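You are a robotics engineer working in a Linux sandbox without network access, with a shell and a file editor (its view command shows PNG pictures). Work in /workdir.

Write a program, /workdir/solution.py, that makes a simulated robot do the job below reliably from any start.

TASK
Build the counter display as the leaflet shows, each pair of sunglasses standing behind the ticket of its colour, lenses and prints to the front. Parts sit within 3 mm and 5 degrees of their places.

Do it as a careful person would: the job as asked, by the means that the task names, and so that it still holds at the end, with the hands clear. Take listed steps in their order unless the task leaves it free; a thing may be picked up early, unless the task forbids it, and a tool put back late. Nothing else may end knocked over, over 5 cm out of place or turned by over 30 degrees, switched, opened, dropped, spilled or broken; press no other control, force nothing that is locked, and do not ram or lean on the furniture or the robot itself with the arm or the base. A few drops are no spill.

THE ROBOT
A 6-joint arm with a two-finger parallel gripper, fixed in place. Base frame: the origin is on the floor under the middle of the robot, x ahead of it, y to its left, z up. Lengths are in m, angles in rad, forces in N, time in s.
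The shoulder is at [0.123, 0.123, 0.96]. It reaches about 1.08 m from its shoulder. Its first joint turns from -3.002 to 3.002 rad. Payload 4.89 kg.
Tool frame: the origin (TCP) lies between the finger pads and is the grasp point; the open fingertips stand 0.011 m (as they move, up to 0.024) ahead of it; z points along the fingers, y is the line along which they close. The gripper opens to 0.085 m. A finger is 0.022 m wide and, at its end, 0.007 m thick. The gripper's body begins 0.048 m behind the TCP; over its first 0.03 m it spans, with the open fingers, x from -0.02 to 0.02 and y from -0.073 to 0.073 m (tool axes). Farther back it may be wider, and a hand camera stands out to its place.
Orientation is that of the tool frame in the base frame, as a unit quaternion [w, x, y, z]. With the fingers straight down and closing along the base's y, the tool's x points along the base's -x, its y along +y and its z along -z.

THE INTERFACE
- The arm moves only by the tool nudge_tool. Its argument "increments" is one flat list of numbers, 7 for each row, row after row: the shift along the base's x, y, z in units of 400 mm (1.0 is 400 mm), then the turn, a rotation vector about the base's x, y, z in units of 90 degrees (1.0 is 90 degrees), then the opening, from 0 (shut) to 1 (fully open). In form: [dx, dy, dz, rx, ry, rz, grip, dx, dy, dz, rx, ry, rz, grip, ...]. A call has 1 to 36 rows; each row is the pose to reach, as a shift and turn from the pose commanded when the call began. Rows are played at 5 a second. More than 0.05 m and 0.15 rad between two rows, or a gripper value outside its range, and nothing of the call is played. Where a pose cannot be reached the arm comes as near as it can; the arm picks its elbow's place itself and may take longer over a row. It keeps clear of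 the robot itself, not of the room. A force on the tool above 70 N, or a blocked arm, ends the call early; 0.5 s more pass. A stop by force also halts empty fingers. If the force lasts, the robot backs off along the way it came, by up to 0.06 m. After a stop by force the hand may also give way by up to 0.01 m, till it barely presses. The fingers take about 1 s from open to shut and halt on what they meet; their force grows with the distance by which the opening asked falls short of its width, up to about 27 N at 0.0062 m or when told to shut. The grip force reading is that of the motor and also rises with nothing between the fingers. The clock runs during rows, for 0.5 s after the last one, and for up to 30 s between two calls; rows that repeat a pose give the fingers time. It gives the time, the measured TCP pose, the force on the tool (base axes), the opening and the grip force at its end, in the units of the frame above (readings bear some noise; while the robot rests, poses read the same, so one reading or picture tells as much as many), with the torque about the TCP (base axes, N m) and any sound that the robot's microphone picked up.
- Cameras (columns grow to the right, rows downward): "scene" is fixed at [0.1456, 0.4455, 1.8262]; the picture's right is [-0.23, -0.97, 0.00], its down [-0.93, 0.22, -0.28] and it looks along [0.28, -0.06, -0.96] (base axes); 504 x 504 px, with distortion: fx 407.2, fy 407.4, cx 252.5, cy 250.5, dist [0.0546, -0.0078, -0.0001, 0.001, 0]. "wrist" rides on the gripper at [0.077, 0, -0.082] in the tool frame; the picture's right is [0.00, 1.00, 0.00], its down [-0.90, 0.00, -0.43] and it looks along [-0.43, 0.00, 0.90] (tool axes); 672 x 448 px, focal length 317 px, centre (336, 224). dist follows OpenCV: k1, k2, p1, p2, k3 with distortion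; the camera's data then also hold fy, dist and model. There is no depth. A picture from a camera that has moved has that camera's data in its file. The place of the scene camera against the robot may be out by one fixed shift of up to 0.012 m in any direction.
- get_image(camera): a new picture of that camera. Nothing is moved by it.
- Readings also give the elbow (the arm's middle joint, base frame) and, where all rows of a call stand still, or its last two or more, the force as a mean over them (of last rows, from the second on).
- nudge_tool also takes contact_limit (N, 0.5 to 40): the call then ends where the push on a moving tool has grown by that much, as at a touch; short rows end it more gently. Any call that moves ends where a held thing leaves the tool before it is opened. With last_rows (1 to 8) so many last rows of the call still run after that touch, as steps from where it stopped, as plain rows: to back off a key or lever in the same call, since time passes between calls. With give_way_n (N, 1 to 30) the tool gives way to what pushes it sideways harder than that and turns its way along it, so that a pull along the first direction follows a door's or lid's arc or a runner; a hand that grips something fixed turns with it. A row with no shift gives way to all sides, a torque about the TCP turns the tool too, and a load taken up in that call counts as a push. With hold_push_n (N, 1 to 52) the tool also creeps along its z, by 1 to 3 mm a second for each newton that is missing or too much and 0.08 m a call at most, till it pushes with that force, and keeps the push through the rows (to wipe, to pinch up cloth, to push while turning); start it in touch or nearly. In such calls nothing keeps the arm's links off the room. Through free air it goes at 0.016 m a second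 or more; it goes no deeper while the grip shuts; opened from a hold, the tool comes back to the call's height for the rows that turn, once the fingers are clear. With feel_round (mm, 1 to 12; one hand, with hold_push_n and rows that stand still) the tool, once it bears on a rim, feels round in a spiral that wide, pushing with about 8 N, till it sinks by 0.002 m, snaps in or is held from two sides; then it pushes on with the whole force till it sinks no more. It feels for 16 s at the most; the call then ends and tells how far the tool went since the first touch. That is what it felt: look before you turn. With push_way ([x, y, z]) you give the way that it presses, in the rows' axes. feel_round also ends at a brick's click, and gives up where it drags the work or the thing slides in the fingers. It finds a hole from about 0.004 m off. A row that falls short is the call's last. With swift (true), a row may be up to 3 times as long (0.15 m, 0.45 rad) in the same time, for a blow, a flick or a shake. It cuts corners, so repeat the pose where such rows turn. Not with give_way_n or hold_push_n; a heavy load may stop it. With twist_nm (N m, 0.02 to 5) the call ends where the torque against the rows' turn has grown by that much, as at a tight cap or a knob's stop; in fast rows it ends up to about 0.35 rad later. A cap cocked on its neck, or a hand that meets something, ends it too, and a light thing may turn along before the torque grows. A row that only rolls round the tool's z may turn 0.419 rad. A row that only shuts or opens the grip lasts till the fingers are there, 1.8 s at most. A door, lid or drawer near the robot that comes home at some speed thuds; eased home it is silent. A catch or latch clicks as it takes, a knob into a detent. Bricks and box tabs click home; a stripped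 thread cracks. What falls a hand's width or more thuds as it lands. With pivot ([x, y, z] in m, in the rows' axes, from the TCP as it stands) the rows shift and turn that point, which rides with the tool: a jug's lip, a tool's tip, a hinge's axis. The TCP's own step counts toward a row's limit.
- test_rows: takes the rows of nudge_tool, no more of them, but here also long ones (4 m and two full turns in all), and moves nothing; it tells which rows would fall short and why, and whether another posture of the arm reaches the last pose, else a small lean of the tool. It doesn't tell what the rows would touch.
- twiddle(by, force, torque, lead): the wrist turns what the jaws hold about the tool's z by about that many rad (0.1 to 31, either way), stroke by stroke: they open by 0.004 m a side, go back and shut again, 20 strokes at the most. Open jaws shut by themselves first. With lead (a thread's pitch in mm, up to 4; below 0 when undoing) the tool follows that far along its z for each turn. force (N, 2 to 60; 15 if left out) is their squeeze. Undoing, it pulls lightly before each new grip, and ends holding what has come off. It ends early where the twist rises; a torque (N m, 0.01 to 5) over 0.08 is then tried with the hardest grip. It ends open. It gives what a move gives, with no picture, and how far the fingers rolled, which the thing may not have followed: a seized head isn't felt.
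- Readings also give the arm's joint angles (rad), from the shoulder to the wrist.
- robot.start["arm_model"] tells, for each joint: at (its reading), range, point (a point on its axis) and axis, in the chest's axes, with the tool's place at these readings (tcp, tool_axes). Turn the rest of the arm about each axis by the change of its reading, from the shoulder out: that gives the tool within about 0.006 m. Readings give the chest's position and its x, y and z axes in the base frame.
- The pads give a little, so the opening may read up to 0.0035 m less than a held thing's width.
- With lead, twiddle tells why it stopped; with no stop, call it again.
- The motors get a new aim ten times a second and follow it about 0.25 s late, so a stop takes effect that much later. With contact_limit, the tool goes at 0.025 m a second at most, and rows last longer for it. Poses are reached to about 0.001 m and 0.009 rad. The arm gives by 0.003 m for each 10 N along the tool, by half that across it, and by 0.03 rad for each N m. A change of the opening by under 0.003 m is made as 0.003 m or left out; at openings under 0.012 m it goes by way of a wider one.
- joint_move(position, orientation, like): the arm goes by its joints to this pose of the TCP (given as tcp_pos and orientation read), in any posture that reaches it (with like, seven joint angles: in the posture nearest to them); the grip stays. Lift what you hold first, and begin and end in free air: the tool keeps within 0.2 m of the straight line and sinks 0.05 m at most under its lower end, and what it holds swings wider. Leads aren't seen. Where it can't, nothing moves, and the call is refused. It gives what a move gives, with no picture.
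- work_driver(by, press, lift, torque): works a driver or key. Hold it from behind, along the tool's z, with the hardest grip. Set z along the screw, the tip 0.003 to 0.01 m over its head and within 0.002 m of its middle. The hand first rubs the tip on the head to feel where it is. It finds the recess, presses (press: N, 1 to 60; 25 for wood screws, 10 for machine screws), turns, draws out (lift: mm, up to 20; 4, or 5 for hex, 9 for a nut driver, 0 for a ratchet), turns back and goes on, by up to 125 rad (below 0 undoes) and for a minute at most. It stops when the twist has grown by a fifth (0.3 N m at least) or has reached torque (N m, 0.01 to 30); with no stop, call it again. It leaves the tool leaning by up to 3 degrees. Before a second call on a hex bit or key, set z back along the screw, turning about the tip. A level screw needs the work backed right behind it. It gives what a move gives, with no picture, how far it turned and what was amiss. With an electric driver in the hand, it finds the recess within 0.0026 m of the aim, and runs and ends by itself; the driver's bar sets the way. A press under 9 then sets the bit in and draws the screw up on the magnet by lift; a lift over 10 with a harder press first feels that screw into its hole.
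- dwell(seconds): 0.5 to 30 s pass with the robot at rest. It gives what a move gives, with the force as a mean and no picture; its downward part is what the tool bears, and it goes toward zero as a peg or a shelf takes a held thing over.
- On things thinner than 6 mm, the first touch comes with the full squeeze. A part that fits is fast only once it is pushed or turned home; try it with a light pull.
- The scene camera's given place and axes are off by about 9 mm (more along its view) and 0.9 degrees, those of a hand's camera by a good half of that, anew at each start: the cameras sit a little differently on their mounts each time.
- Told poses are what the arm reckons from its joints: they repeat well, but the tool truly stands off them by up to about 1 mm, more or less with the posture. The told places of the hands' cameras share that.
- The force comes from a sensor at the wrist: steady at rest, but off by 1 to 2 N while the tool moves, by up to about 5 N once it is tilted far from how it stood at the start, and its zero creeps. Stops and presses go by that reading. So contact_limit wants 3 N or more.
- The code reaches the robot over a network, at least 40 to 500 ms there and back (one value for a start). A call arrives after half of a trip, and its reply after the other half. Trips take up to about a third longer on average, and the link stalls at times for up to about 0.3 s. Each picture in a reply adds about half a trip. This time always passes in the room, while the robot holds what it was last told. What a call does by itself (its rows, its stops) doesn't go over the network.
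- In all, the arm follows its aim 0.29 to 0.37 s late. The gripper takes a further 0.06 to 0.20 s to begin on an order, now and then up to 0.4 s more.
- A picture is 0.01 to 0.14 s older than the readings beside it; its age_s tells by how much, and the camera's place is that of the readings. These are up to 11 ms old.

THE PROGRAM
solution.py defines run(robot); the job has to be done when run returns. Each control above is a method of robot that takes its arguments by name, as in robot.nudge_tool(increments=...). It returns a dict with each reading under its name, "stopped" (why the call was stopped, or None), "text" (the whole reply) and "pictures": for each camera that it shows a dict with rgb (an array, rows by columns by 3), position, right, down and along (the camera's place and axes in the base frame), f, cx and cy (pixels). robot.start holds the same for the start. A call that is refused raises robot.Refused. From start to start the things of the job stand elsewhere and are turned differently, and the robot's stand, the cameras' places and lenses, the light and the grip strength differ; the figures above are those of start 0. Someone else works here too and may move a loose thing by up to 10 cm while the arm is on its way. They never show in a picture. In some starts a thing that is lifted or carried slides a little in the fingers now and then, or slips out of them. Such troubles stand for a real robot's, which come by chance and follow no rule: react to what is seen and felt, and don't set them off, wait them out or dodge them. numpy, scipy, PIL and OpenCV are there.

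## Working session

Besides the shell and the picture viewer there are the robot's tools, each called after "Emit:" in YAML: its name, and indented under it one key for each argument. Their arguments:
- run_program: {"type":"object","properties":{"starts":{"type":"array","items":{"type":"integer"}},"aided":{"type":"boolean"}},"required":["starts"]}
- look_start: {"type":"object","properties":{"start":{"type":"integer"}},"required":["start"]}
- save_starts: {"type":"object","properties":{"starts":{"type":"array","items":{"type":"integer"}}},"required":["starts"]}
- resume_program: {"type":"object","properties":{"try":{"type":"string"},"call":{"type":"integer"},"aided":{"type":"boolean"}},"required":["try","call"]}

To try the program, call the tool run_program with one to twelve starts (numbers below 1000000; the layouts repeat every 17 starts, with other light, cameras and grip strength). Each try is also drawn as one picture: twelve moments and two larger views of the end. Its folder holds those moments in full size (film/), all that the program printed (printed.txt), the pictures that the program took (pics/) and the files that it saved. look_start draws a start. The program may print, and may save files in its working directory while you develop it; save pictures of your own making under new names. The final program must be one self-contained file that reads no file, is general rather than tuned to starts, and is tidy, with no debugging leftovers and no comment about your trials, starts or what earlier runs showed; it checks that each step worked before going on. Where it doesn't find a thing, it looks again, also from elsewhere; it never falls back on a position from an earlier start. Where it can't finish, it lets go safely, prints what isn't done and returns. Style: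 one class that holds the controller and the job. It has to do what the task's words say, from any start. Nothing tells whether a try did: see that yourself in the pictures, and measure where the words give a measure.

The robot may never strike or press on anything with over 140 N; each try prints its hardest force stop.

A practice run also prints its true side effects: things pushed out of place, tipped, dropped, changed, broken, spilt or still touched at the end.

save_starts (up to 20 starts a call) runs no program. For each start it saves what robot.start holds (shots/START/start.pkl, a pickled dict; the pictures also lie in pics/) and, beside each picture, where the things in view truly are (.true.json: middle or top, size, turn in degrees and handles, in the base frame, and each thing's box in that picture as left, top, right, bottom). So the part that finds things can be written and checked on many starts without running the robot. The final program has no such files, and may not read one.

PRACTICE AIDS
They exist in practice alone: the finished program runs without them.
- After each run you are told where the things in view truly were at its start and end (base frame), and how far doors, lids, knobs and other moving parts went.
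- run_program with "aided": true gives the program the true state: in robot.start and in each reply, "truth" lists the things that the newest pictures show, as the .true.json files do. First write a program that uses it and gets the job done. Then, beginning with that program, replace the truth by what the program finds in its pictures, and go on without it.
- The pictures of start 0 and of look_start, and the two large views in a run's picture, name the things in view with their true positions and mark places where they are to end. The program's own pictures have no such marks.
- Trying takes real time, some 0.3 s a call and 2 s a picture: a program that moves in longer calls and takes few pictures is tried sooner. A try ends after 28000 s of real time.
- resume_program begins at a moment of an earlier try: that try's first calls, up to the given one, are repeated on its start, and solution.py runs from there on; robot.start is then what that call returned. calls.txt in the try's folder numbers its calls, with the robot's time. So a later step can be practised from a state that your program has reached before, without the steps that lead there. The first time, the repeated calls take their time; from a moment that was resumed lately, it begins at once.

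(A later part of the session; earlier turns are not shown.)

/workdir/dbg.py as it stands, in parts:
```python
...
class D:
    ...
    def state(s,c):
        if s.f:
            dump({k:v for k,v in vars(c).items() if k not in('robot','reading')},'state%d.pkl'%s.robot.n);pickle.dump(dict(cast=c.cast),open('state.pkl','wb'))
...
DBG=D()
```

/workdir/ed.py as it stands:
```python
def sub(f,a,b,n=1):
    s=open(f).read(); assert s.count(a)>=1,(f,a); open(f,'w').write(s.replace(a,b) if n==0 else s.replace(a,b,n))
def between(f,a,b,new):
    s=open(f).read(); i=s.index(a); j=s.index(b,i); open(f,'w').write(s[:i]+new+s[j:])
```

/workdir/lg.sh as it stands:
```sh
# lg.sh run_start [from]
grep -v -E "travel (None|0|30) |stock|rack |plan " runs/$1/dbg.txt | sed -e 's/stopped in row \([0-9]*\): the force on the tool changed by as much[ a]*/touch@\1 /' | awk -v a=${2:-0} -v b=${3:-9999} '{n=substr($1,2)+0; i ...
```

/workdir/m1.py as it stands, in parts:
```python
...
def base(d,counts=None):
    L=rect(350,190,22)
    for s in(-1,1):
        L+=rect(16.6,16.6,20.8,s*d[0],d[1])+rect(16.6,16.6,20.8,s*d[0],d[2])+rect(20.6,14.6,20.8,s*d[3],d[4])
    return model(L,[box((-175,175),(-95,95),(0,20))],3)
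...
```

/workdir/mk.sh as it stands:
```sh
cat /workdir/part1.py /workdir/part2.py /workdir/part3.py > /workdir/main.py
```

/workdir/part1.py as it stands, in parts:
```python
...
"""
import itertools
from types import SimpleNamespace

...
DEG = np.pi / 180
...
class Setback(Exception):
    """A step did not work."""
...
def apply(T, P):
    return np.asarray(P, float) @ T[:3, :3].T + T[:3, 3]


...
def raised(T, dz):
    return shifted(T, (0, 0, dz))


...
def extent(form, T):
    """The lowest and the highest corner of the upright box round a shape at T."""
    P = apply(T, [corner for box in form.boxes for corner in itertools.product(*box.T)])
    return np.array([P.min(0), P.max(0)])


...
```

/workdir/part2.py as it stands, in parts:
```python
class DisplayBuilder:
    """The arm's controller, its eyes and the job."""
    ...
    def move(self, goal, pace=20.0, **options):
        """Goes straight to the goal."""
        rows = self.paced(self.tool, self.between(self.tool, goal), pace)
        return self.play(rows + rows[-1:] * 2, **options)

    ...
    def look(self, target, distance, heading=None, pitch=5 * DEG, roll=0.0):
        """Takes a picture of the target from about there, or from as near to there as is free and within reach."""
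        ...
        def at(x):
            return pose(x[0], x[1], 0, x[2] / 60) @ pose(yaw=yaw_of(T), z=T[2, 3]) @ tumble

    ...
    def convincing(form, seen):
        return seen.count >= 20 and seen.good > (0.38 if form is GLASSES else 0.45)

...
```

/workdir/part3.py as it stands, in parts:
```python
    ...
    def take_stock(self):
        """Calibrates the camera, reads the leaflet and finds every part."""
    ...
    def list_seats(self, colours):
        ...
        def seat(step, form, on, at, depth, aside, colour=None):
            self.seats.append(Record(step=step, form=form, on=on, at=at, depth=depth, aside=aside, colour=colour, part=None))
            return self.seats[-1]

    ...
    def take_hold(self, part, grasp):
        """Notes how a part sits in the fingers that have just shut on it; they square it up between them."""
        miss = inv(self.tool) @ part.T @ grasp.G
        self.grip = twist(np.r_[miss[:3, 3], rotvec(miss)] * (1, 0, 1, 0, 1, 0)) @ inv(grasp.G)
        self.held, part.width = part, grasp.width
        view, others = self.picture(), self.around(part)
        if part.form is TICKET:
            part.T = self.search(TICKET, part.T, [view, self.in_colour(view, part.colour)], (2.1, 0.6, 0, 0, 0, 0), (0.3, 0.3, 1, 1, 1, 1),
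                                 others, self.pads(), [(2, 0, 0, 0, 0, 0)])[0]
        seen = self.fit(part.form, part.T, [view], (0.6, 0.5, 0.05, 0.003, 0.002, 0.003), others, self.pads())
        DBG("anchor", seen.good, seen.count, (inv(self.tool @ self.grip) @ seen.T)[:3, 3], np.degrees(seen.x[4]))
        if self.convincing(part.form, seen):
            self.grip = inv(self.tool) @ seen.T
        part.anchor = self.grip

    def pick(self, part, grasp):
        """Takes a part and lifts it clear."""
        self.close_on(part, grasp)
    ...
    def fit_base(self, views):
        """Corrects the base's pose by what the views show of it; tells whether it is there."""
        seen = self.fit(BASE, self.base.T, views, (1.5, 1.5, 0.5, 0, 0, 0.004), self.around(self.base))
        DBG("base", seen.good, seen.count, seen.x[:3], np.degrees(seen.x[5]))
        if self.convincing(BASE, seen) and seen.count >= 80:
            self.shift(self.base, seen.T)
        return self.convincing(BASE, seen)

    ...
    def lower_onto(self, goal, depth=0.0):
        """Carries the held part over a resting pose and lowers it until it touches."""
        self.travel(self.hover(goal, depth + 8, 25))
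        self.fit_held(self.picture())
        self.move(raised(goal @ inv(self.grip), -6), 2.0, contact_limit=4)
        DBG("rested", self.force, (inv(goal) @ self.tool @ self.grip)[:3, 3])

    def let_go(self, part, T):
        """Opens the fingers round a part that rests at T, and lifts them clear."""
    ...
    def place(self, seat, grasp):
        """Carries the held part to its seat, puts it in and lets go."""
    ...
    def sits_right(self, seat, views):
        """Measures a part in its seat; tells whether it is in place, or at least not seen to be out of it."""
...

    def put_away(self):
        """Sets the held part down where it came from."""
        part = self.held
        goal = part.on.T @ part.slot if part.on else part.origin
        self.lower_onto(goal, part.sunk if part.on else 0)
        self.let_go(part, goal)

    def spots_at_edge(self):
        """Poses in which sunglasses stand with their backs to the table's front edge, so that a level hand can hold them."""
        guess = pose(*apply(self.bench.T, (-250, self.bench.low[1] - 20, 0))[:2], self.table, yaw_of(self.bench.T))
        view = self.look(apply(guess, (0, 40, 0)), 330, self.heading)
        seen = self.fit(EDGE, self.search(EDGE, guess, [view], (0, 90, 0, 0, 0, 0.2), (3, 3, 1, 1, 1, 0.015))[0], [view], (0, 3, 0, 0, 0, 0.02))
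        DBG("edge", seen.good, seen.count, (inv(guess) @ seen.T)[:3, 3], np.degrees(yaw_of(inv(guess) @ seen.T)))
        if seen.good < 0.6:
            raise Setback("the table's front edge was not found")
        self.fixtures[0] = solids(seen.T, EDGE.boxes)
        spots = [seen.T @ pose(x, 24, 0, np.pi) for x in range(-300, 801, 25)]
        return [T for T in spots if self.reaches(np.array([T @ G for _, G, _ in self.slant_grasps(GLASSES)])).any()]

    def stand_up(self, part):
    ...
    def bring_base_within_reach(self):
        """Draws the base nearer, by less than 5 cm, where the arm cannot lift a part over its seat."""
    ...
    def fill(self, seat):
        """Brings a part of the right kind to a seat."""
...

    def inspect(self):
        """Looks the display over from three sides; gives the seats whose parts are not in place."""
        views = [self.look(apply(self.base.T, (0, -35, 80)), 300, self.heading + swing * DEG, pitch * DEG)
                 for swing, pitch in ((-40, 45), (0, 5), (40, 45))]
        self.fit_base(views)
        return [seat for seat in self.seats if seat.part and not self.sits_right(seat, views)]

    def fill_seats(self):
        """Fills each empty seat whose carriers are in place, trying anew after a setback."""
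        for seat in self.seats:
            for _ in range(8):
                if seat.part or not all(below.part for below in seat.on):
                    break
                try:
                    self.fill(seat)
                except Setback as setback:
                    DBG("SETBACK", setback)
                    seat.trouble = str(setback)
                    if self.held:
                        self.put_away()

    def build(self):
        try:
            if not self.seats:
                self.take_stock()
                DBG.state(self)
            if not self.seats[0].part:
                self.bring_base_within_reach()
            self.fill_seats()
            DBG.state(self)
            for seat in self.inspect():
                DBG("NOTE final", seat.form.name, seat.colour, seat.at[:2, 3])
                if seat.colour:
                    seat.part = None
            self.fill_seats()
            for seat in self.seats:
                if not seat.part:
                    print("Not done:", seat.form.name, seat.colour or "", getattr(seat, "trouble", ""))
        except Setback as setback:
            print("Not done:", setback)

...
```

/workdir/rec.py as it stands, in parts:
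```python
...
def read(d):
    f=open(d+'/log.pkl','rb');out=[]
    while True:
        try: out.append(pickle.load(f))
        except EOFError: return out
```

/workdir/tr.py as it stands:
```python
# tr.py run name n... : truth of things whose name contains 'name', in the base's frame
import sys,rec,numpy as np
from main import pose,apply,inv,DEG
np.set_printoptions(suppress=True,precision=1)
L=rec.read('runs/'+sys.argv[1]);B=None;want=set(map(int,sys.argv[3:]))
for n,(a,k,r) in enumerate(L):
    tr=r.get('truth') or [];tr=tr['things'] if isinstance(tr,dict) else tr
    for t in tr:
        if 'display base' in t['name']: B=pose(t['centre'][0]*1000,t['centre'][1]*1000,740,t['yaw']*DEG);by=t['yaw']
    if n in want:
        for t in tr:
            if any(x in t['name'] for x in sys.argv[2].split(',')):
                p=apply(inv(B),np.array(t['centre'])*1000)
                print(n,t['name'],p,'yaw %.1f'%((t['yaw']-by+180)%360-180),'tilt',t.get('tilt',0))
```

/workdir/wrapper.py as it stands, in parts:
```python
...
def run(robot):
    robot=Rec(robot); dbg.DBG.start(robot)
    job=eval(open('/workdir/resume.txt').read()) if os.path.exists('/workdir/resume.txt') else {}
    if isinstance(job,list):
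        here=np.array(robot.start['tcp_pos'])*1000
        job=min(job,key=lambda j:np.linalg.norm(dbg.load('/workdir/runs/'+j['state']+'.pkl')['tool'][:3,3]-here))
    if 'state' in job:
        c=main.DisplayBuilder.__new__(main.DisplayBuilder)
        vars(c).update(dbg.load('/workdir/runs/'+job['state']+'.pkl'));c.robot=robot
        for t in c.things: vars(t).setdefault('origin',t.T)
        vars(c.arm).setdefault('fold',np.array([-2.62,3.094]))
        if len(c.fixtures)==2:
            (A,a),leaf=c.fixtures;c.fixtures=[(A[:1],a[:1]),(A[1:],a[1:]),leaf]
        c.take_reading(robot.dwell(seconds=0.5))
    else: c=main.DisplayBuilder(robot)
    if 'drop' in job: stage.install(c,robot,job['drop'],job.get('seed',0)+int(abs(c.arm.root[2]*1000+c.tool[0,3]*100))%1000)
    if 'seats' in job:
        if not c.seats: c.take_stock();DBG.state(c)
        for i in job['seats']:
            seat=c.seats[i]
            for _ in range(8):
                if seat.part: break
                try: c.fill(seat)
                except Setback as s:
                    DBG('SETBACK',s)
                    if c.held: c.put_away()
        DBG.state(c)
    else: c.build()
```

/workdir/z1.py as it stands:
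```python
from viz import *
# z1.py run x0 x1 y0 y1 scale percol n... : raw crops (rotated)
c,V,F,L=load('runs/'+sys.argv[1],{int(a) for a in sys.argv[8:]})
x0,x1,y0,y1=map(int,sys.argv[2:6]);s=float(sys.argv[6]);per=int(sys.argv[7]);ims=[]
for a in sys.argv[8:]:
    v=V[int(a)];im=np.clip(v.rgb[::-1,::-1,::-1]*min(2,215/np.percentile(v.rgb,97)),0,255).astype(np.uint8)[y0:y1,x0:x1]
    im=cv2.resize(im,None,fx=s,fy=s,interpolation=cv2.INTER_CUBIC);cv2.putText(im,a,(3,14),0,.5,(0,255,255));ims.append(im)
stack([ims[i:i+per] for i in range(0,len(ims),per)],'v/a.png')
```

```bash
cd /workdir; cp part1.py p1_v8.py; cp part2.py p2_v8.py; cp part3.py p3_v8.py; cat > t23.py <<'E'
from ed import *
f='part3.py'
s=open(f).read()
i=s.index('    def inspect(self):')
s=s[:i]+'''    def inspect(self):
        """Looks the display over from three sides, and marks the seats whose parts are not in place."""
        views = [self.look(apply(self.base.T, (0, -35, 80)), 300, self.heading + swing * DEG, pitch * DEG)
                 for swing, pitch in ((-40, 45), (0, 5), (40, 45))]
        self.fit_base(views)
        for seat in self.seats:
            if seat.part and not self.sits_right(seat, views):
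                DBG("NOTE final", seat.form.name, seat.colour, seat.at[:2, 3])
                seat.trouble = f"the {seat.form.name} does not sit right"
                if not any(other.part and seat in other.on for other in self.seats):
                    seat.part = None

    def fill_seats(self, last_step):
        """Fills the empty seats up to that step in their order, each once its carriers are in place; tries anew after a setback."""
        while True:
            waiting = [seat for seat in self.seats if seat.step <= last_step and not seat.part and seat.tries < 8
                       and all(below.part for below in seat.on)]
            if not waiting:
                return
            seat = waiting[0]
            seat.tries += 1
            try:
                self.fill(seat)
                seat.trouble = None
            except Setback as setback:
                DBG("SETBACK", setback)
                seat.trouble = str(setback)
                if self.held:
                    self.put_away()

    def build(self):
        """Does the job, and prints what is left undone."""
        try:
            if not self.seats:
                self.take_stock()
                DBG.state(self)
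            if not self.seats[0].part:
                self.bring_base_within_reach()
            for last_step in (7, 8):
                self.fill_seats(last_step)
                DBG.state(self)
                self.inspect()
                self.fill_seats(last_step)
        except Setback as setback:
            print(f"Stopped: {setback}.")
            if self.held:
                self.set_down_here()
        for seat in self.seats:
            if seat.trouble:
                print(f"Not done: step {seat.step}, {seat.colour + ' ' if seat.colour else ''}{seat.form.name}: {seat.trouble}.")


def run(robot):
    DisplayBuilder(robot).build()
'''
open(f,'w').write(s)
sub(f,'''aside=aside, colour=colour, part=None))''','''aside=aside, colour=colour,
                                     part=None, tries=0, trouble="it was not reached"))''')
sub(f,'''    def put_away(self):
        """Sets the held part down where it came from."""
        part = self.held
        goal = part.on.T @ part.slot if part.on else part.origin
        self.lower_onto(goal, part.sunk if part.on else 0)
        self.let_go(part, goal)
''','''    def put_away(self):
        """Sets the held part down where it came from, or failing that right below."""
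        part = self.held
        goal = part.on.T @ part.slot if part.on else part.origin
        try:
            self.lower_onto(goal, part.sunk if part.on else 0)
            self.let_go(part, goal)
        except Setback:
            if self.held:
                self.set_down_here()

    def set_down_here(self):
        """Lowers the held part until it touches something, and lets go."""
        part = self.held
        with contextlib.suppress(Setback):
            self.move(raised(self.tool, self.table - 5 - extent(part.form, self.tool @ self.grip)[0, 2]), 4.0, contact_limit=4)
            self.let_go(part, self.tool @ self.grip)
        self.held, part.astray = None, True
''')
sub('part1.py','import itertools\n','import contextlib\nimport itertools\n')
sub(f,'''            if self.convincing(part.form, seen):
                part.T, found = seen.T, True
''','''            if self.convincing(part.form, seen):
                part.T, found = seen.T, True
            elif found and seen.count > 150 and seen.good < 0.2:
                below.part, below.trouble = None, f"the {part.form.name} is not in its seat"
                raise Setback(below.trouble)
''')
sub('wrapper.py',"        if len(c.fixtures)==2:","        for s in c.seats: vars(s).update(tries=0,trouble=None if s.part else 'not reached')\n        if len(c.fixtures)==2:")
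E
python3 t23.py && sh mk.sh && cp wrapper.py solution.py; cat > stage.py <<'E'
# practice only: lets chosen parts fall on their way, to test the recovery
import numpy as np,main,dbg
TRAVEL=main.DisplayBuilder.travel;HOLD=main.DisplayBuilder.take_hold
def install(c,robot,want,seed=0):
    rng=np.random.default_rng(seed);raw=robot.nudge_tool;st=dict(armed=False,done=set(),mode=None)
    def nudge(increments,**k):
        if not st['armed']: return raw(increments=increments,**k)
        mode,st['armed']=st['armed'],False
        rows=np.reshape(increments,(-1,7)).copy()
        if mode=='lift':
            n=min(len(rows)-2,int(rng.integers(4,6)));rows=np.vstack([rows[:n]]+[rows[n-1:n]]*3)
        else:
            n=int(rng.integers(2,max(3,min(len(rows)-1,12))));rows=rows[:n+3]
        rows[n:,6]=(c.held.width+10)/85
        raw(increments=rows.ravel().tolist())
        r=dict(raw(increments=[0.0]*21));r['stopped']='stopped in row %d: the held thing left the tool (staged)'%n
        dbg.DBG('NOTE staged',mode)
        return r
    def hold(self,part,grasp):
        HOLD(self,part,grasp);st['mode']=None
        if id(part) not in st['done']:
            st['done'].add(id(part));st['mode']=want(part,rng)
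            if st['mode']=='lift': st['armed']='lift'
    def trav(self,goal,opening=None):
        if c.held and st['mode']=='travel': st['armed'],st['mode']='travel',None
        return TRAVEL(self,goal,opening)
    robot.nudge_tool=nudge;main.DisplayBuilder.travel=trav;main.DisplayBuilder.take_hold=hold
E
echo "dict(drop=lambda p,rng: None if p.form is MIRROR else rng.choice(['lift','travel',None],p=[.15,.15,.7]))" > resume.txt; python3 -c "import main,stage"
```

```text
(no output)
```

Emit:
run_program:
  starts: [68,69,70]
  aided: true

```text
start 68: the program ran to its end; ended at 1350 s after 715 calls; force stops 0; side effects: none; picture: runs/031_start68/film.png
truly, at the start (base frame, m): display base middle [0.502, 0.635, 0.751], turned -46.0 degrees; short post middle [0.904, 0.444, 0.763], turned 64.0 degrees; display cradle middle [0.144, 0.652, 0.751], turned 128.0 degrees; blue ticket middle [0.368, 0.41, 0.757], turned -52.0 degrees; blue sunglasses middle [0.699, 0.359, 0.764], turned -47.0 degrees; short post middle [0.495, 0.35, 0.763], turned 111.0 degrees; display cradle middle [0.191, 0.722, 0.751], turned -44.0 degrees; yellow ticket middle [0.331, 0.457, 0.757], turned -52.0 degrees; yellow sunglasses middle [0.725, 0.447, 0.764], turned -24.0 degrees; tall post middle [0.77, 0.206, 0.794], turned -39.0 degrees; display cradle middle [0.264, 0.787, 0.751], turned -45.0 degrees; pink ticket middle [0.294, 0.504, 0.757], turned -52.0 degrees; pink sunglasses middle [0.595, 0.216, 0.764], turned 106.0 degrees; tall post middle [0.802, 0.244, 0.794], turned -39.0 degrees; display cradle middle [0.377, 0.88, 0.751], turned 63.0 degrees; green ticket middle [0.405, 0.363, 0.757], turned -52.0 degrees
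truly, at the end (base frame, m): display base middle [0.502, 0.635, 0.751], turned -46.0 degrees; display cradle middle [0.398, 0.653, 0.793], turned -45.0 degrees; blue ticket middle [0.384, 0.639, 0.809], turned -45.0 degrees; blue sunglasses middle [0.403, 0.657, 0.822], turned -47.0 degrees; display cradle middle [0.518, 0.532, 0.793], turned -45.0 degrees; yellow ticket middle [0.504, 0.519, 0.809], turned -46.0 degrees; yellow sunglasses middle [0.523, 0.537, 0.822], turned -47.0 degrees; tall post middle [0.454, 0.708, 0.794], turned -46.0 degrees; display cradle middle [0.569, 0.583, 0.843], turned -46.0 degrees; pink ticket middle [0.436, 0.69, 0.859], turned -46.0 degrees; pink sunglasses middle [0.455, 0.707, 0.872], turned -47.0 degrees; tall post middle [0.573, 0.586, 0.794], turned 45.0 degrees; display cradle middle [0.45, 0.703, 0.843], turned -45.0 degrees; green ticket middle [0.555, 0.569, 0.859], turned -45.0 degrees; green sunglasses middle [0.573, 0.587, 0.872], turned -45.0 degrees; grooved upright middle [0.502, 0.741, 0.829], turned -45.0 degrees

start 69: the program ran to its end; ended at 2254 s after 1019 calls; force stops 0; side effects: none; picture: runs/031_start69/film.png
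truly, at the start (base frame, m): display base middle [0.66, 0.542, 0.751], turned -48.0 degrees; short post middle [0.916, 0.01, 0.763], turned -103.0 degrees; display cradle middle [0.293, 0.584, 0.751], turned 142.0 degrees; blue ticket middle [0.557, 0.323, 0.757], turned -38.0 degrees; blue sunglasses middle [0.861, 0.281, 0.764], turned -44.0 degrees; short post middle [0.83, 0.162, 0.763], turned -104.0 degrees; display cradle middle [0.348, 0.692, 0.751], turned -41.0 degrees; yellow ticket middle [0.51, 0.36, 0.757], turned -38.0 degrees; yellow sunglasses middle [0.944, 0.339, 0.764], turned -15.0 degrees; tall post middle [0.897, 0.12, 0.794], turned -42.0 degrees; display cradle middle [0.462, 0.748, 0.751], turned -55.0 degrees; pink ticket middle [0.463, 0.397, 0.757], turned -38.0 degrees; pink sunglasses middle [0.677, 0.16, 0.764], turned -47.0 degrees; tall post middle [0.93, 0.158, 0.794], turned -42.0 degrees; display cradle middle [0.477, 0.929, 0.751], turned -32.0 degrees; green ticket middle [0.604, 0.286, 0.757], turned -38.0 degrees
truly, at the end (base frame, m): display base middle [0.64, 0.523, 0.751], turned -48.0 degrees; display cradle middle [0.652, 0.419, 0.793], turned -47.0 degrees; blue ticket middle [0.541, 0.388, 0.752], turned -40.0 degrees; blue sunglasses middle [0.539, 0.549, 0.822], turned -48.0 degrees; display cradle middle [0.591, 0.592, 0.843], turned -47.0 degrees; yellow ticket middle [0.658, 0.42, 0.799], turned -37.0 degrees; yellow sunglasses middle [0.656, 0.421, 0.822], turned -47.0 degrees; tall post middle [0.595, 0.596, 0.794], turned -48.0 degrees; display cradle middle [0.537, 0.544, 0.793], turned -48.0 degrees; pink ticket middle [0.577, 0.579, 0.859], turned -48.0 degrees; pink sunglasses middle [0.595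, 0.596, 0.872], turned -48.0 degrees; tall post middle [0.709, 0.471, 0.794], turned 42.0 degrees; display cradle middle [0.705, 0.467, 0.843], turned -48.0 degrees; green ticket middle [0.655, 0.428, 0.802], turned -56.0 degrees; green sunglasses middle [0.711, 0.471, 0.872], turned -48.0 degrees; grooved upright middle [0.644, 0.628, 0.829], turned -47.0 degrees
Not done: step 7, blue ticket: the ticket is lost.
Not done: step 7, yellow ticket: the ticket is lost.
Not done: step 7, green ticket: no way was found to stand the ticket up.

start 70: the program ran to its end; ended at 1823 s after 823 calls; force stops 0; side effects: none; picture: runs/031_start70/film.png
truly, at the start (base frame, m): display base middle [0.573, 0.646, 0.751], turned -40.0 degrees; short post middle [0.87, 0.245, 0.763], turned -169.0 degrees; display cradle middle [0.149, 0.735, 0.751], turned -44.0 degrees; blue ticket middle [0.396, 0.455, 0.757], turned -38.0 degrees; blue sunglasses middle [0.737, 0.419, 0.764], turned -48.0 degrees; short post middle [0.823, 0.164, 0.763], turned -64.0 degrees; display cradle middle [0.26, 0.738, 0.751], turned -38.0 degrees; yellow ticket middle [0.348, 0.491, 0.757], turned -38.0 degrees; yellow sunglasses middle [0.824, 0.503, 0.764], turned -51.0 degrees; tall post middle [0.768, 0.272, 0.794], turned -44.0 degrees; display cradle middle [0.33, 0.826, 0.751], turned -63.0 degrees; pink ticket middle [0.301, 0.528, 0.757], turned -38.0 degrees; pink sunglasses middle [0.577, 0.272, 0.764], turned -75.0 degrees; tall post middle [0.803, 0.308, 0.794], turned -44.0 degrees; display cradle middle [0.428, 0.945, 0.751], turned 35.0 degrees; green ticket middle [0.443, 0.418, 0.757], turned -38.0 degrees
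truly, at the end (base frame, m): display base middle [0.544, 0.612, 0.751], turned -40.0 degrees; display cradle middle [0.57, 0.51, 0.793], turned -40.0 degrees; blue ticket middle [0.426, 0.604, 0.809], turned -40.0 degrees; blue sunglasses middle [0.766, 0.445, 0.75], turned -40.0 degrees; display cradle middle [0.617, 0.565, 0.843], turned -39.0 degrees; yellow ticket middle [0.558, 0.495, 0.809], turned -40.0 degrees; yellow sunglasses middle [0.573, 0.515, 0.822], turned -41.0 degrees; tall post middle [0.489, 0.678, 0.794], turned -40.0 degrees; display cradle middle [0.439, 0.619, 0.793], turned -40.0 degrees; pink ticket middle [0.474, 0.659, 0.859], turned -40.0 degrees; pink sunglasses middle [0.49, 0.677, 0.872], turned -40.0 degrees; tall post middle [0.62, 0.569, 0.794], turned -130.0 degrees; display cradle middle [0.486, 0.674, 0.843], turned -40.0 degrees; green ticket middle [0.604, 0.55, 0.859], turned -40.0 degrees; green sunglasses middle [0.583, 0.313, 0.757], turned -146.0 degrees; grooved upright middle [0.534, 0.716, 0.829], turned 140.0 degrees
Not done: step 8, blue sunglasses: the sunglasses is lost.
Not done: step 8, green sunglasses: the sunglasses is lost.
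```

```bash
cd /workdir; python3 sm.py 031 | cut -c1-330 | head -70
```

```text
== 031_start68 
  #33 upright ins  | #45 NOTE staged travel | #45 SETBACK the upright left the fingers
  #45 upright ins 1 | #52 NOTE recover | #58 NOTE recover (0.81 0.55 1060 None [-79.4 110.1 0.01] [-0.00 0.00 1.00]) (0.82 0.50 1059 None [-79.4 110.1  | #64 NOTE recover (0.45 0.43 646 None [-41.5 -41.0 -61.1] [-1.00 0.00 0.00]) | #70 NOTE recover (0.56 0.39 690 None [-17.9 -5.71 -1.02] [-1.00 0.00 0.00]) | #76 NOTE rec
  #152 mirror ins 150 150 2 | 
  #251 tall post ins  | #261 NOTE staged lift | #261 SETBACK the tall post left the fingers
  #261 tall post ins -0 | #268 NOTE recover (0.94 0.73 663 post rack [0.28 -0.71 5.43] [-0.00 -0.00 1.00]) (0.93 0.65 662 post rack [0.2
  #291 short post ins  | #303 NOTE staged travel | #303 SETBACK the short post left the fingers
  #303 short post ins 1 | #310 NOTE recover (0.76 0.63 612 None [5.50 -16.8 -0.09] [0.00 0.00 1.00]) (0.75 0.59 613 None [6.30 -16.6 0.3
  #478 ticket yellow ins  | #490 NOTE staged lift | #490 SETBACK the ticket left the fingers
  #490 ticket yellow ins 7 | #497 NOTE recover (0.81 0.65 375 ticket rack [-0.01 -0.47 4.08] [-0.00 -0.00 1.00]) (0.90 0.57 398 ticket rack
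  #521 ticket pink ins  | #533 NOTE staged lift | #533 SETBACK the ticket left the fingers
  #533 ticket pink ins 6 | #540 NOTE recover (0.85 0.65 381 ticket rack [-0.90 0.87 3.87] [-0.00 -0.00 1.00]) (0.86 0.58 394 ticket rack 
  #597 sunglasses blue ins  | #607 NOTE staged lift | #607 SETBACK the sunglasses left the fingers
  #607 sunglasses blue ins 2 | #614 NOTE recover (0.74 0.56 1928 None [10.5 5.15 0.49] [-0.00 -0.00 1.00]) (0.74 0.56 1928 None [10.5 5.16 0.
  truth n=15 bad=1 yellow sunglasses [0. 3. 0.] yaw-1 tilt0
== 031_start69 Not done: step 7, blue ticket: the ticket is lost. | Not done: step 7, yellow ticket: the ticket is lost. | Not done: step 7, green ticket: no way was found to stan
   ins  | #35 draw [-21.8 -19.7 0.00] 10.00
  #67 upright ins  | #77 NOTE staged lift | #77 SETBACK the upright left the fingers
  #77 upright ins 0 | #84 NOTE recover (0.72 0.60 947 post rack [-1.36 0.72 5.95] [0.00 0.00 1.00]) (0.60 0.57 577 None [59.3 -193.6
  #205 short post ins  | #215 NOTE staged lift | #215 SETBACK the short post left the fingers
  #215 short post ins 0 | #222 NOTE recover (0.72 0.62 625 None [-0.18 -0.31 -0.14] [0.00 0.00 1.00]) (0.73 0.58 625 None [-0.07 -0.12 -
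  #245 short post ins 14 0 | 
  #306 cradle ins  | #316 NOTE staged lift | #316 SETBACK the cradle left the fingers
  #316 cradle ins 0 | #323 NOTE recover (0.74 0.69 2610 None [13.1 16.8 0.54] [-0.00 0.00 1.00]) (0.73 0.69 2610 None [13.1 16.8 0.5
  #369 cradle ins -0 | #371 draw [-56.6 -92.0 -0.03] 30.0
  #399 ticket blue ins  | #413 NOTE staged travel | #413 SETBACK the ticket left the fingers
  #468 ticket yellow ins 6 | #494 placed cradle 1227 (0.88 0.71 [-0.12 4.80 0.21] [0.26 0.04 0.01]) (0.88 0.71 [-0.12 4.80 0.21] [0.26 0.04 0.01]) | #494 placed ticket 297 (0.51 0.25 [0.45 0.53 0.27] [0.02 0.07 -0.11]) (0.59 0.36 [-2.42 2.36 10.7] [16.2 -8.51 -5.19]) | #494 SETBACK the ticket does not sit right
  #494 ticket yellow ins  | #501 NOTE recover (0.64 0.61 270 None [12.7 8.80 -6.28] [-0.00 1.00 0.10]) (0.67 0.53 639 None [9.95 6.25 -3.2 | #503 SETBACK no way was found to stand the ticket up
  #521 ticket yellow ins  | #528 NOTE recover (0.65 0.54 621 None [-2.90 -2.99 -3.75] [0.00 1.00 -0.00]) (0.65 0.53 393 None [0.11 -0.19 - | #530 NOTE stand up 24.7 [-1.00 0.00 0.00] [-136.1 -221.9] [[0.56 0.83  | #537 SETBACK the fingers did not get hold of the ticket
  #553 ticket yellow ins  | #560 NOTE recover (0.56 0.45 352 None [-5.30 163.6 63.3] [-1.00 -0.00 0.00]) (0.60 0.43 621 None [1.42 -4.38 - | #566 NOTE recover (0.70 0.54 438 None [6.21 -161.8 -66.7] [0.00 1.00 0.00]) | #572 moved? base None 0.37 686 () | #572 NOTE recover | #578 NOTE recover (0.53 0.44 666 None [-30.1 -141.8 5
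  #628 ticket green ins 7 | #657 placed cradle 1205 (0.37 0.48 [-0.93 -2.74 0.46] [-0.62 0.02 3.30]) (0.79 0.65 [-0.54 -3.45 0.20] [11.4 -5.79 0.09]) | #657 placed ticket 302 (0.00 0.00 [-2.21 -1.65 0.51] [-0.19 0.00 0.48]) (0.00 0.00 [-12.6 -13.0 -12.2] [-16.5 -24.9 -26.5]) | #657 SETBACK the ticket does not sit right
  #657 ticket green ins  | #664 NOTE recover (0.77 0.63 429 None [-38.7 -29.8 -54.5] [-0.00 1.00 -0.00]) (0.83 0.61 512 None [-38.8 -29.5 | #670 NOTE recover (0.77 0.66 621 None [-0.25 0.45 0.44] [0.00 1.00 -0.00]) (0.88 0.65 473 None [-0.43 0.42 -0. | #672 NOTE stand up 22.5 [1.00 0.00 0.00] [-136.1 -221.9] [[-0.83 0.56  | #
  #700 ticket green ins  | #707 NOTE recover (0.88 0.52 150 None [0.02 -0.49 -57.6] [0.00 1.00 0.10]) (0.61 0.52 624 None [-0.68 -0.36 -5 | #713 NOTE recover (0.80 0.54 375 None [-0.50 -0.08 1.57] [0.00 1.00 -0.10]) (0.62 0.53 420 None [-0.51 0.26 3. | #715 SETBACK no way was found to stand the ticket up
  #760 ticket green ins  | #767 NOTE recover (0.79 0.52 180 None [-0.13 -0.75 -57.4] [0.00 1.00 0.10]) (0.65 0.52 624 None [-0.41 -1.17 - | #773 NOTE recover (0.74 0.57 219 None [-0.16 1.11 -0.02] [0.00 1.00 -0.10]) (0.65 0.53 550 None [-0.43 0.03 3. | #775 SETBACK no way was found to stand the ticket up | #781 NOTE final cra
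  #781 cradle ins 0 | #788 NOTE recover (0.80 0.69 2473 base [-0.43 -0.01 1.11] [0.10 0.20 1.00]) (0.80 0.69 2472 base [-0.43 -0.02 
  #810 sunglasses blue ins 2 | #824 slid x0.5 z3.3 r4 g0.74 | #837 placed sunglasses 1167 (0.81 0.51 [-2.61 -1.00 1.00] [0.19 -0.03 -0.73]) (0.80 0.52 [-2.64 -1.00 1.20] [0.37 -0.03 -0.74]) | #837 SETBACK the sunglasses does not sit right
  #837 sunglasses blue ins  | #844 NOTE recover (0.77 0.58 1859 base [0.31 0.06 0.62] [0.00 0.00 1.00]) (0.77 0.50 1856 base [0.23 -0.00 0.9
  #844 sunglasses yellow ins 3 3 | 
  #879 sunglasses pink ins 2 | #891 slid x-1.1 z8.9 r-3 g0.41 | #904 placed sunglasses 1175 (0.45 0.27 [2.86 -0.63 -0.26] [-0.41 0.03 1.52]) (0.77 0.46 [4.42 3.70 -0.08] [-0.30 -0.20 -2.30]) | #904 SETBACK the sunglasses does not sit right
  #904 sunglasses pink ins 2 | #911 NOTE recover (0.71 0.48 1952 None [-0.22 0.19 0.83] [0.00 0.00 1.00]) (0.71 0.47 1957 base [-0.21 0.19 0.
  #933 sunglasses green ins  | #943 NOTE staged lift | #943 SETBACK the sunglasses left the fingers
  #943 sunglasses green ins  | #950 NOTE recover (0.58 0.47 1860 None [-7.59 -15.3 -9.46] [0.00 1.00 -0.00]) (0.57 0.42 1876 None [-7.70 -15. | #952 NOTE stand up 10.0 [-0.00 -0.00 1.00] [346.7 -256.6] [[0.00 -1.00 | #960 slid x0.1 z7.4 r-3 g0.40
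  #967 sunglasses green ins 2 | #974 NOTE recover (0.80 0.57 2135 None [-6.65 -5.37 0.21] [-0.00 -0.00 1.00]) (0.80 0.57 2135 None [-6.65 -5.3 | #999 placed sunglasses 1051 (0.81 0.49 [1.60 1.85 0.06] [-0.22 0.05 -0.17]) (0.81 0.50 [1.60 1.78 0.09] [-0.45 0.12 -0.13]) | #999 SETBACK the sunglasses does not sit right
  #999 sunglasses green ins  | #1006 NOTE recover (0.68 0.57 1828 base [0.10 -0.06 -0.00] [0.00 -0.00 1.00]) (0.59 0.51 1928 None [-0.20 -0.6 | #1012 NOTE final sunglasses blue [-85.0 -56.0]
  #1012 sunglasses blue ins  | #1019 NOTE recover (0.75 0.58 1840 base [0.45 -0.16 0.40] [0.00 0.00 1.00]) (0.75 0.51 1841 base [0.38 -0.21 0
  truth n=15 bad=3 blue ticket [-51. -82. -57.] yaw8 tilt0; yellow ticket [  4.  26. -10.] yaw11 tilt90; green ticket [-4. 29. -7.] yaw-8 tilt90
== 031_start70 Not done: step 8, blue sunglasses: the sunglasses is lost. | Not done: step 8, green sunglasses: the sunglasses is lost.
   ins  | #35 draw [-29.4 -35.4 0.00] 10.00
  #43 upright ins  | #52 SETBACK the upright left the fingers
  #52 upright ins 4 | #59 NOTE recover (0.88 0.65 793 post rack [1.23 -1.21 6.81] [-0.00 -0.00 1.00]) (0.88 0.57 793 post rack [1.21 | #67 slid x-0.0 z22.3 r-9 g0.54 | #77 slidJ x-0.4 z-0.2 r8 g0.78
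  #172 tall post ins  | #182 NOTE staged lift | #182 SETBACK the tall post left the fingers
  #182 tall post ins -0 | #189 NOTE recover (0.88 0.69 690 post rack [0.08 -0.39 5.94] [-0.00 -0.00 1.00]) (0.88 0.61 690 post rack [0.0
  #232 short post ins  | #242 NOTE staged lift | #242 SETBACK the short post left the fingers
  #242 short post ins 14 1 | #249 NOTE recover (0.80 0.60 608 None [0.13 -0.02 0.03] [0.00 -0.00 1.00]) (0.80 0.56 608 None [0.16 -0.07 0.0
  #311 cradle ins  | #323 NOTE staged travel | #323 SETBACK the cradle left the fingers
  #323 cradle ins 0 | #330 NOTE recover (0.85 0.69 2503 None [-4.63 14.0 -19.6] [0.00 0.00 1.00]) (0.85 0.69 2503 None [-4.63 14.0 -
  #351 cradle ins  | #363 NOTE staged travel | #363 SETBACK the cradle left the fingers
  #363 cradle ins 0 | #370 NOTE recover (0.74 0.70 2582 None [-31.4 28.3 0.41] [0.00 0.00 1.00]) (0.74 0.70 2582 None [-31.4 28.3 0.
  #491 ticket pink ins  | #503 NOTE staged lift | #503 SETBACK the ticket left the fingers
  #503 ticket pink ins 7 | #510 NOTE recover (0.89 0.60 372 ticket rack [-0.04 -0.02 5.49] [-0.00 0.00 1.00]) (0.87 0.52 379 ticket rack 
  #572 sunglasses blue ins  | #582 NOTE staged lift | #582 SETBACK the sunglasses left the fingers
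  #631 sunglasses yellow ins 2 | #657 placed sunglasses 1253 (0.51 0.34 [-2.92 -0.61 -0.32] [-0.01 -0.01 -0.47]) (0.79 0.49 [-2.16 -3.38 1.03] [4.92 -0.12 -2.82]) | #657 SETBACK the sunglasses does not sit right
  #657 sunglasses yellow ins 2 | #664 NOTE recover (0.78 0.52 1991 base [-0.24 -0.06 0.95] [0.00 0.10 1.00]) (0.79 0.51 1992 base [-0.21 -0.06 
  #685 sunglasses pink ins 2 | #697 slid x0.2 z5.0 r1 g0.66 | #709 placed sunglasses 1208 (0.70 0.48 [4.13 2.21 0.81] [-0.33 -0.00 -1.55]) (0.77 0.49 [4.43 2.31 0.93] [-0.34 0.16 -1.39]) | #709 SETBACK the sunglasses does not sit right
  #709 sunglasses pink ins 2 | #716 NOTE recover (0.62 0.50 1812 base [-0.94 1.02 -0.50] [0.00 -0.00 1.00]) (0.72 0.47 1916 None [0.56 -0.07 
  #738 sunglasses green ins  | #750 NOTE staged travel | #750 SETBACK the sunglasses left the fingers
  truth n=15 bad=1 blue sunglasses [192.  71. -72.] yaw0 tilt87
```

```bash
cd /workdir; sh lg.sh 031_start69 399 500 | grep -v -E "align|anchor" | uniq | head -50; python3 tr.py 031_start69 "blue ticket" 414 420 | head -3;  python3 tr.py 031_start69 "cradle" 468 482 494 | head -12
```

```text
#399 base 0.82 256 [-0.07 -0.25 -0.25] 0.05
#399 placed cradle 1584 (0.87 0.68 [0.17 0.60 0.50] [-0.19 0.05 -0.18]) (0.87 0.68 [0.17 0.60 0.50] [-0.19 0.05 -0.18])
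#399 ===== ticket blue [-85.0 -81.5 57.0]
#403 lettering ticket blue 110.8 16.5 True
#403 grasp 6.93 [0.00 0.00 39.4] 0.00 25.0
#405 pregrasp 0.94 108 [-0.00 0.00 0.00] [0.00 0.00 0.00]
#408 gripped 2.90 3.00 [0.00 -0.20 -1.00] [0.23 1.07 0.48]
#411 held ticket  (0.32 0.94 [-0.05 0.27 0.02] -0.03) 
#413 NOTE staged travel
#413   move stopped in row 5: the held thing left the tool (staged) [8.51 -32.7 0.10] gap 0.00 F [0.40 -0.10 -1.10] ()
#413 SETBACK the ticket left the fingers
#413 ===== ticket blue [-85.0 -81.5 57.0]
#420 NOTE recover (0.83 0.46 553 None [10.5 -35.9 -56.5] [-0.00 0.00 1.00]) (0.66 0.39 574 None [9.37 -33.7 -55.5] [-0.20 0.10 1.00]) (0.55 0.35 515 None [6.31 -32.3 -50.
#426 NOTE recover (1.00 0.57 67 None [250.9 -60.6 26.0] [-0.90 0.40 -0.10]) (0.94 0.57 53 None [265.9 -65.6 15.8] [0.10 0.40 0.90]) (0.81 0.50 540 None [0.03 -0.10 -0.14]
#432 NOTE recover
#438 NOTE recover (0.83 0.50 621 None [-16.3 65.3 -0.61] [-0.00 0.00 1.00]) (0.54 0.35 46 None [287.6 -19.6 -10.5] [-0.00 1.00 0.00]) (0.50 0.33 624 None [-13.4 69.8 -0.2
#444 NOTE recover (0.85 0.53 629 None [-142.6 -173.2 -0.36] [-0.00 -0.00 1.00]) (0.49 0.43 600 None [-145.8 -176.7 0.63] [-0.00 -0.40 0.90])
#450 NOTE recover
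#456 NOTE recover
#462 NOTE recover
#468 NOTE recover
#468 SETBACK the ticket was not found again
#468 SETBACK the ticket is lost
#468 ===== ticket yellow [85.0 -81.5 57.0]
#472 lettering ticket yellow 53.0 15.0 True
#472 grasp 6.89 [0.00 0.00 39.4] 0.00 25.0
#474 pregrasp 0.96 155 [-0.00 0.00 0.00] [-0.00 -0.00 -0.00]
#477 gripped 2.90 3.00 [-0.10 -0.40 -0.30] [0.05 0.18 0.74]
#480 held ticket  (0.23 1.00 [-0.04 0.02 -0.04] -0.05) 
#482 held ticket  (0.23 1.00 [-0.13 0.20 0.11] -0.05) 
#484 held ticket  (0.23 1.00 [-0.12 0.17 0.11] -0.06) 
#484 base 0.59 54 [-0.61 0.74 -0.06] 0.02
#484 carrier cradle 0.58 541 [-0.30 1.72 0.45] [0.59 -0.00 -0.55]
#488 insert (0 0) 6.19 [0.90 0.70 -0.80] [0.12 0.10 6.20]
#494 base 0.47 214 [-0.26 -0.34 -0.32] -0.08
#494 placed cradle 1227 (0.88 0.71 [-0.12 4.80 0.21] [0.26 0.04 0.01]) (0.88 0.71 [-0.12 4.80 0.21] [0.26 0.04 0.01])
#494 NOTE cradle off
#494 placed ticket 297 (0.51 0.25 [0.45 0.53 0.27] [0.02 0.07 -0.11]) (0.59 0.36 [-2.42 2.36 10.7] [16.2 -8.51 -5.19])
#494 NOTE askew
#494 SETBACK the ticket does not sit right
#494 ===== ticket yellow [85.0 -81.5 57.0]
414 blue ticket [  34.1 -163.9   12. ] yaw 8.0 tilt 0
420 blue ticket [  34.1 -163.9   12. ] yaw 8.0 tilt 0
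468 display cradle [ 85.3 -60.7  53. ] yaw 0.0 tilt 0
468 display cradle [-84.1   9.8 103. ] yaw 1.0 tilt 0
468 display cradle [-85.3 -61.8  53. ] yaw 0.0 tilt 0
468 display cradle [ 84.4  11.5 103. ] yaw 0.0 tilt 0
482 display cradle [ 85.3 -60.7  53. ] yaw 0.0 tilt 0
482 display cradle [-84.1   9.8 103. ] yaw 1.0 tilt 0
482 display cradle [-85.3 -61.8  53. ] yaw 0.0 tilt 0
482 display cradle [ 84.4  11.5 103. ] yaw 0.0 tilt 0
494 display cradle [ 85.3 -60.7  53. ] yaw 0.0 tilt 0
494 display cradle [-84.1   9.8 103. ] yaw 1.0 tilt 0
494 display cradle [-85.3 -61.8  53. ] yaw 0.0 tilt 0
494 display cradle [ 84.4  11.5 103. ] yaw 0.0 tilt 0
```

```bash
cd /workdir; python3 z1.py 031_start69 0 672 0 448 0.9 2 416 418 420 482 484 494 && echo ok
```

```text
ok
```

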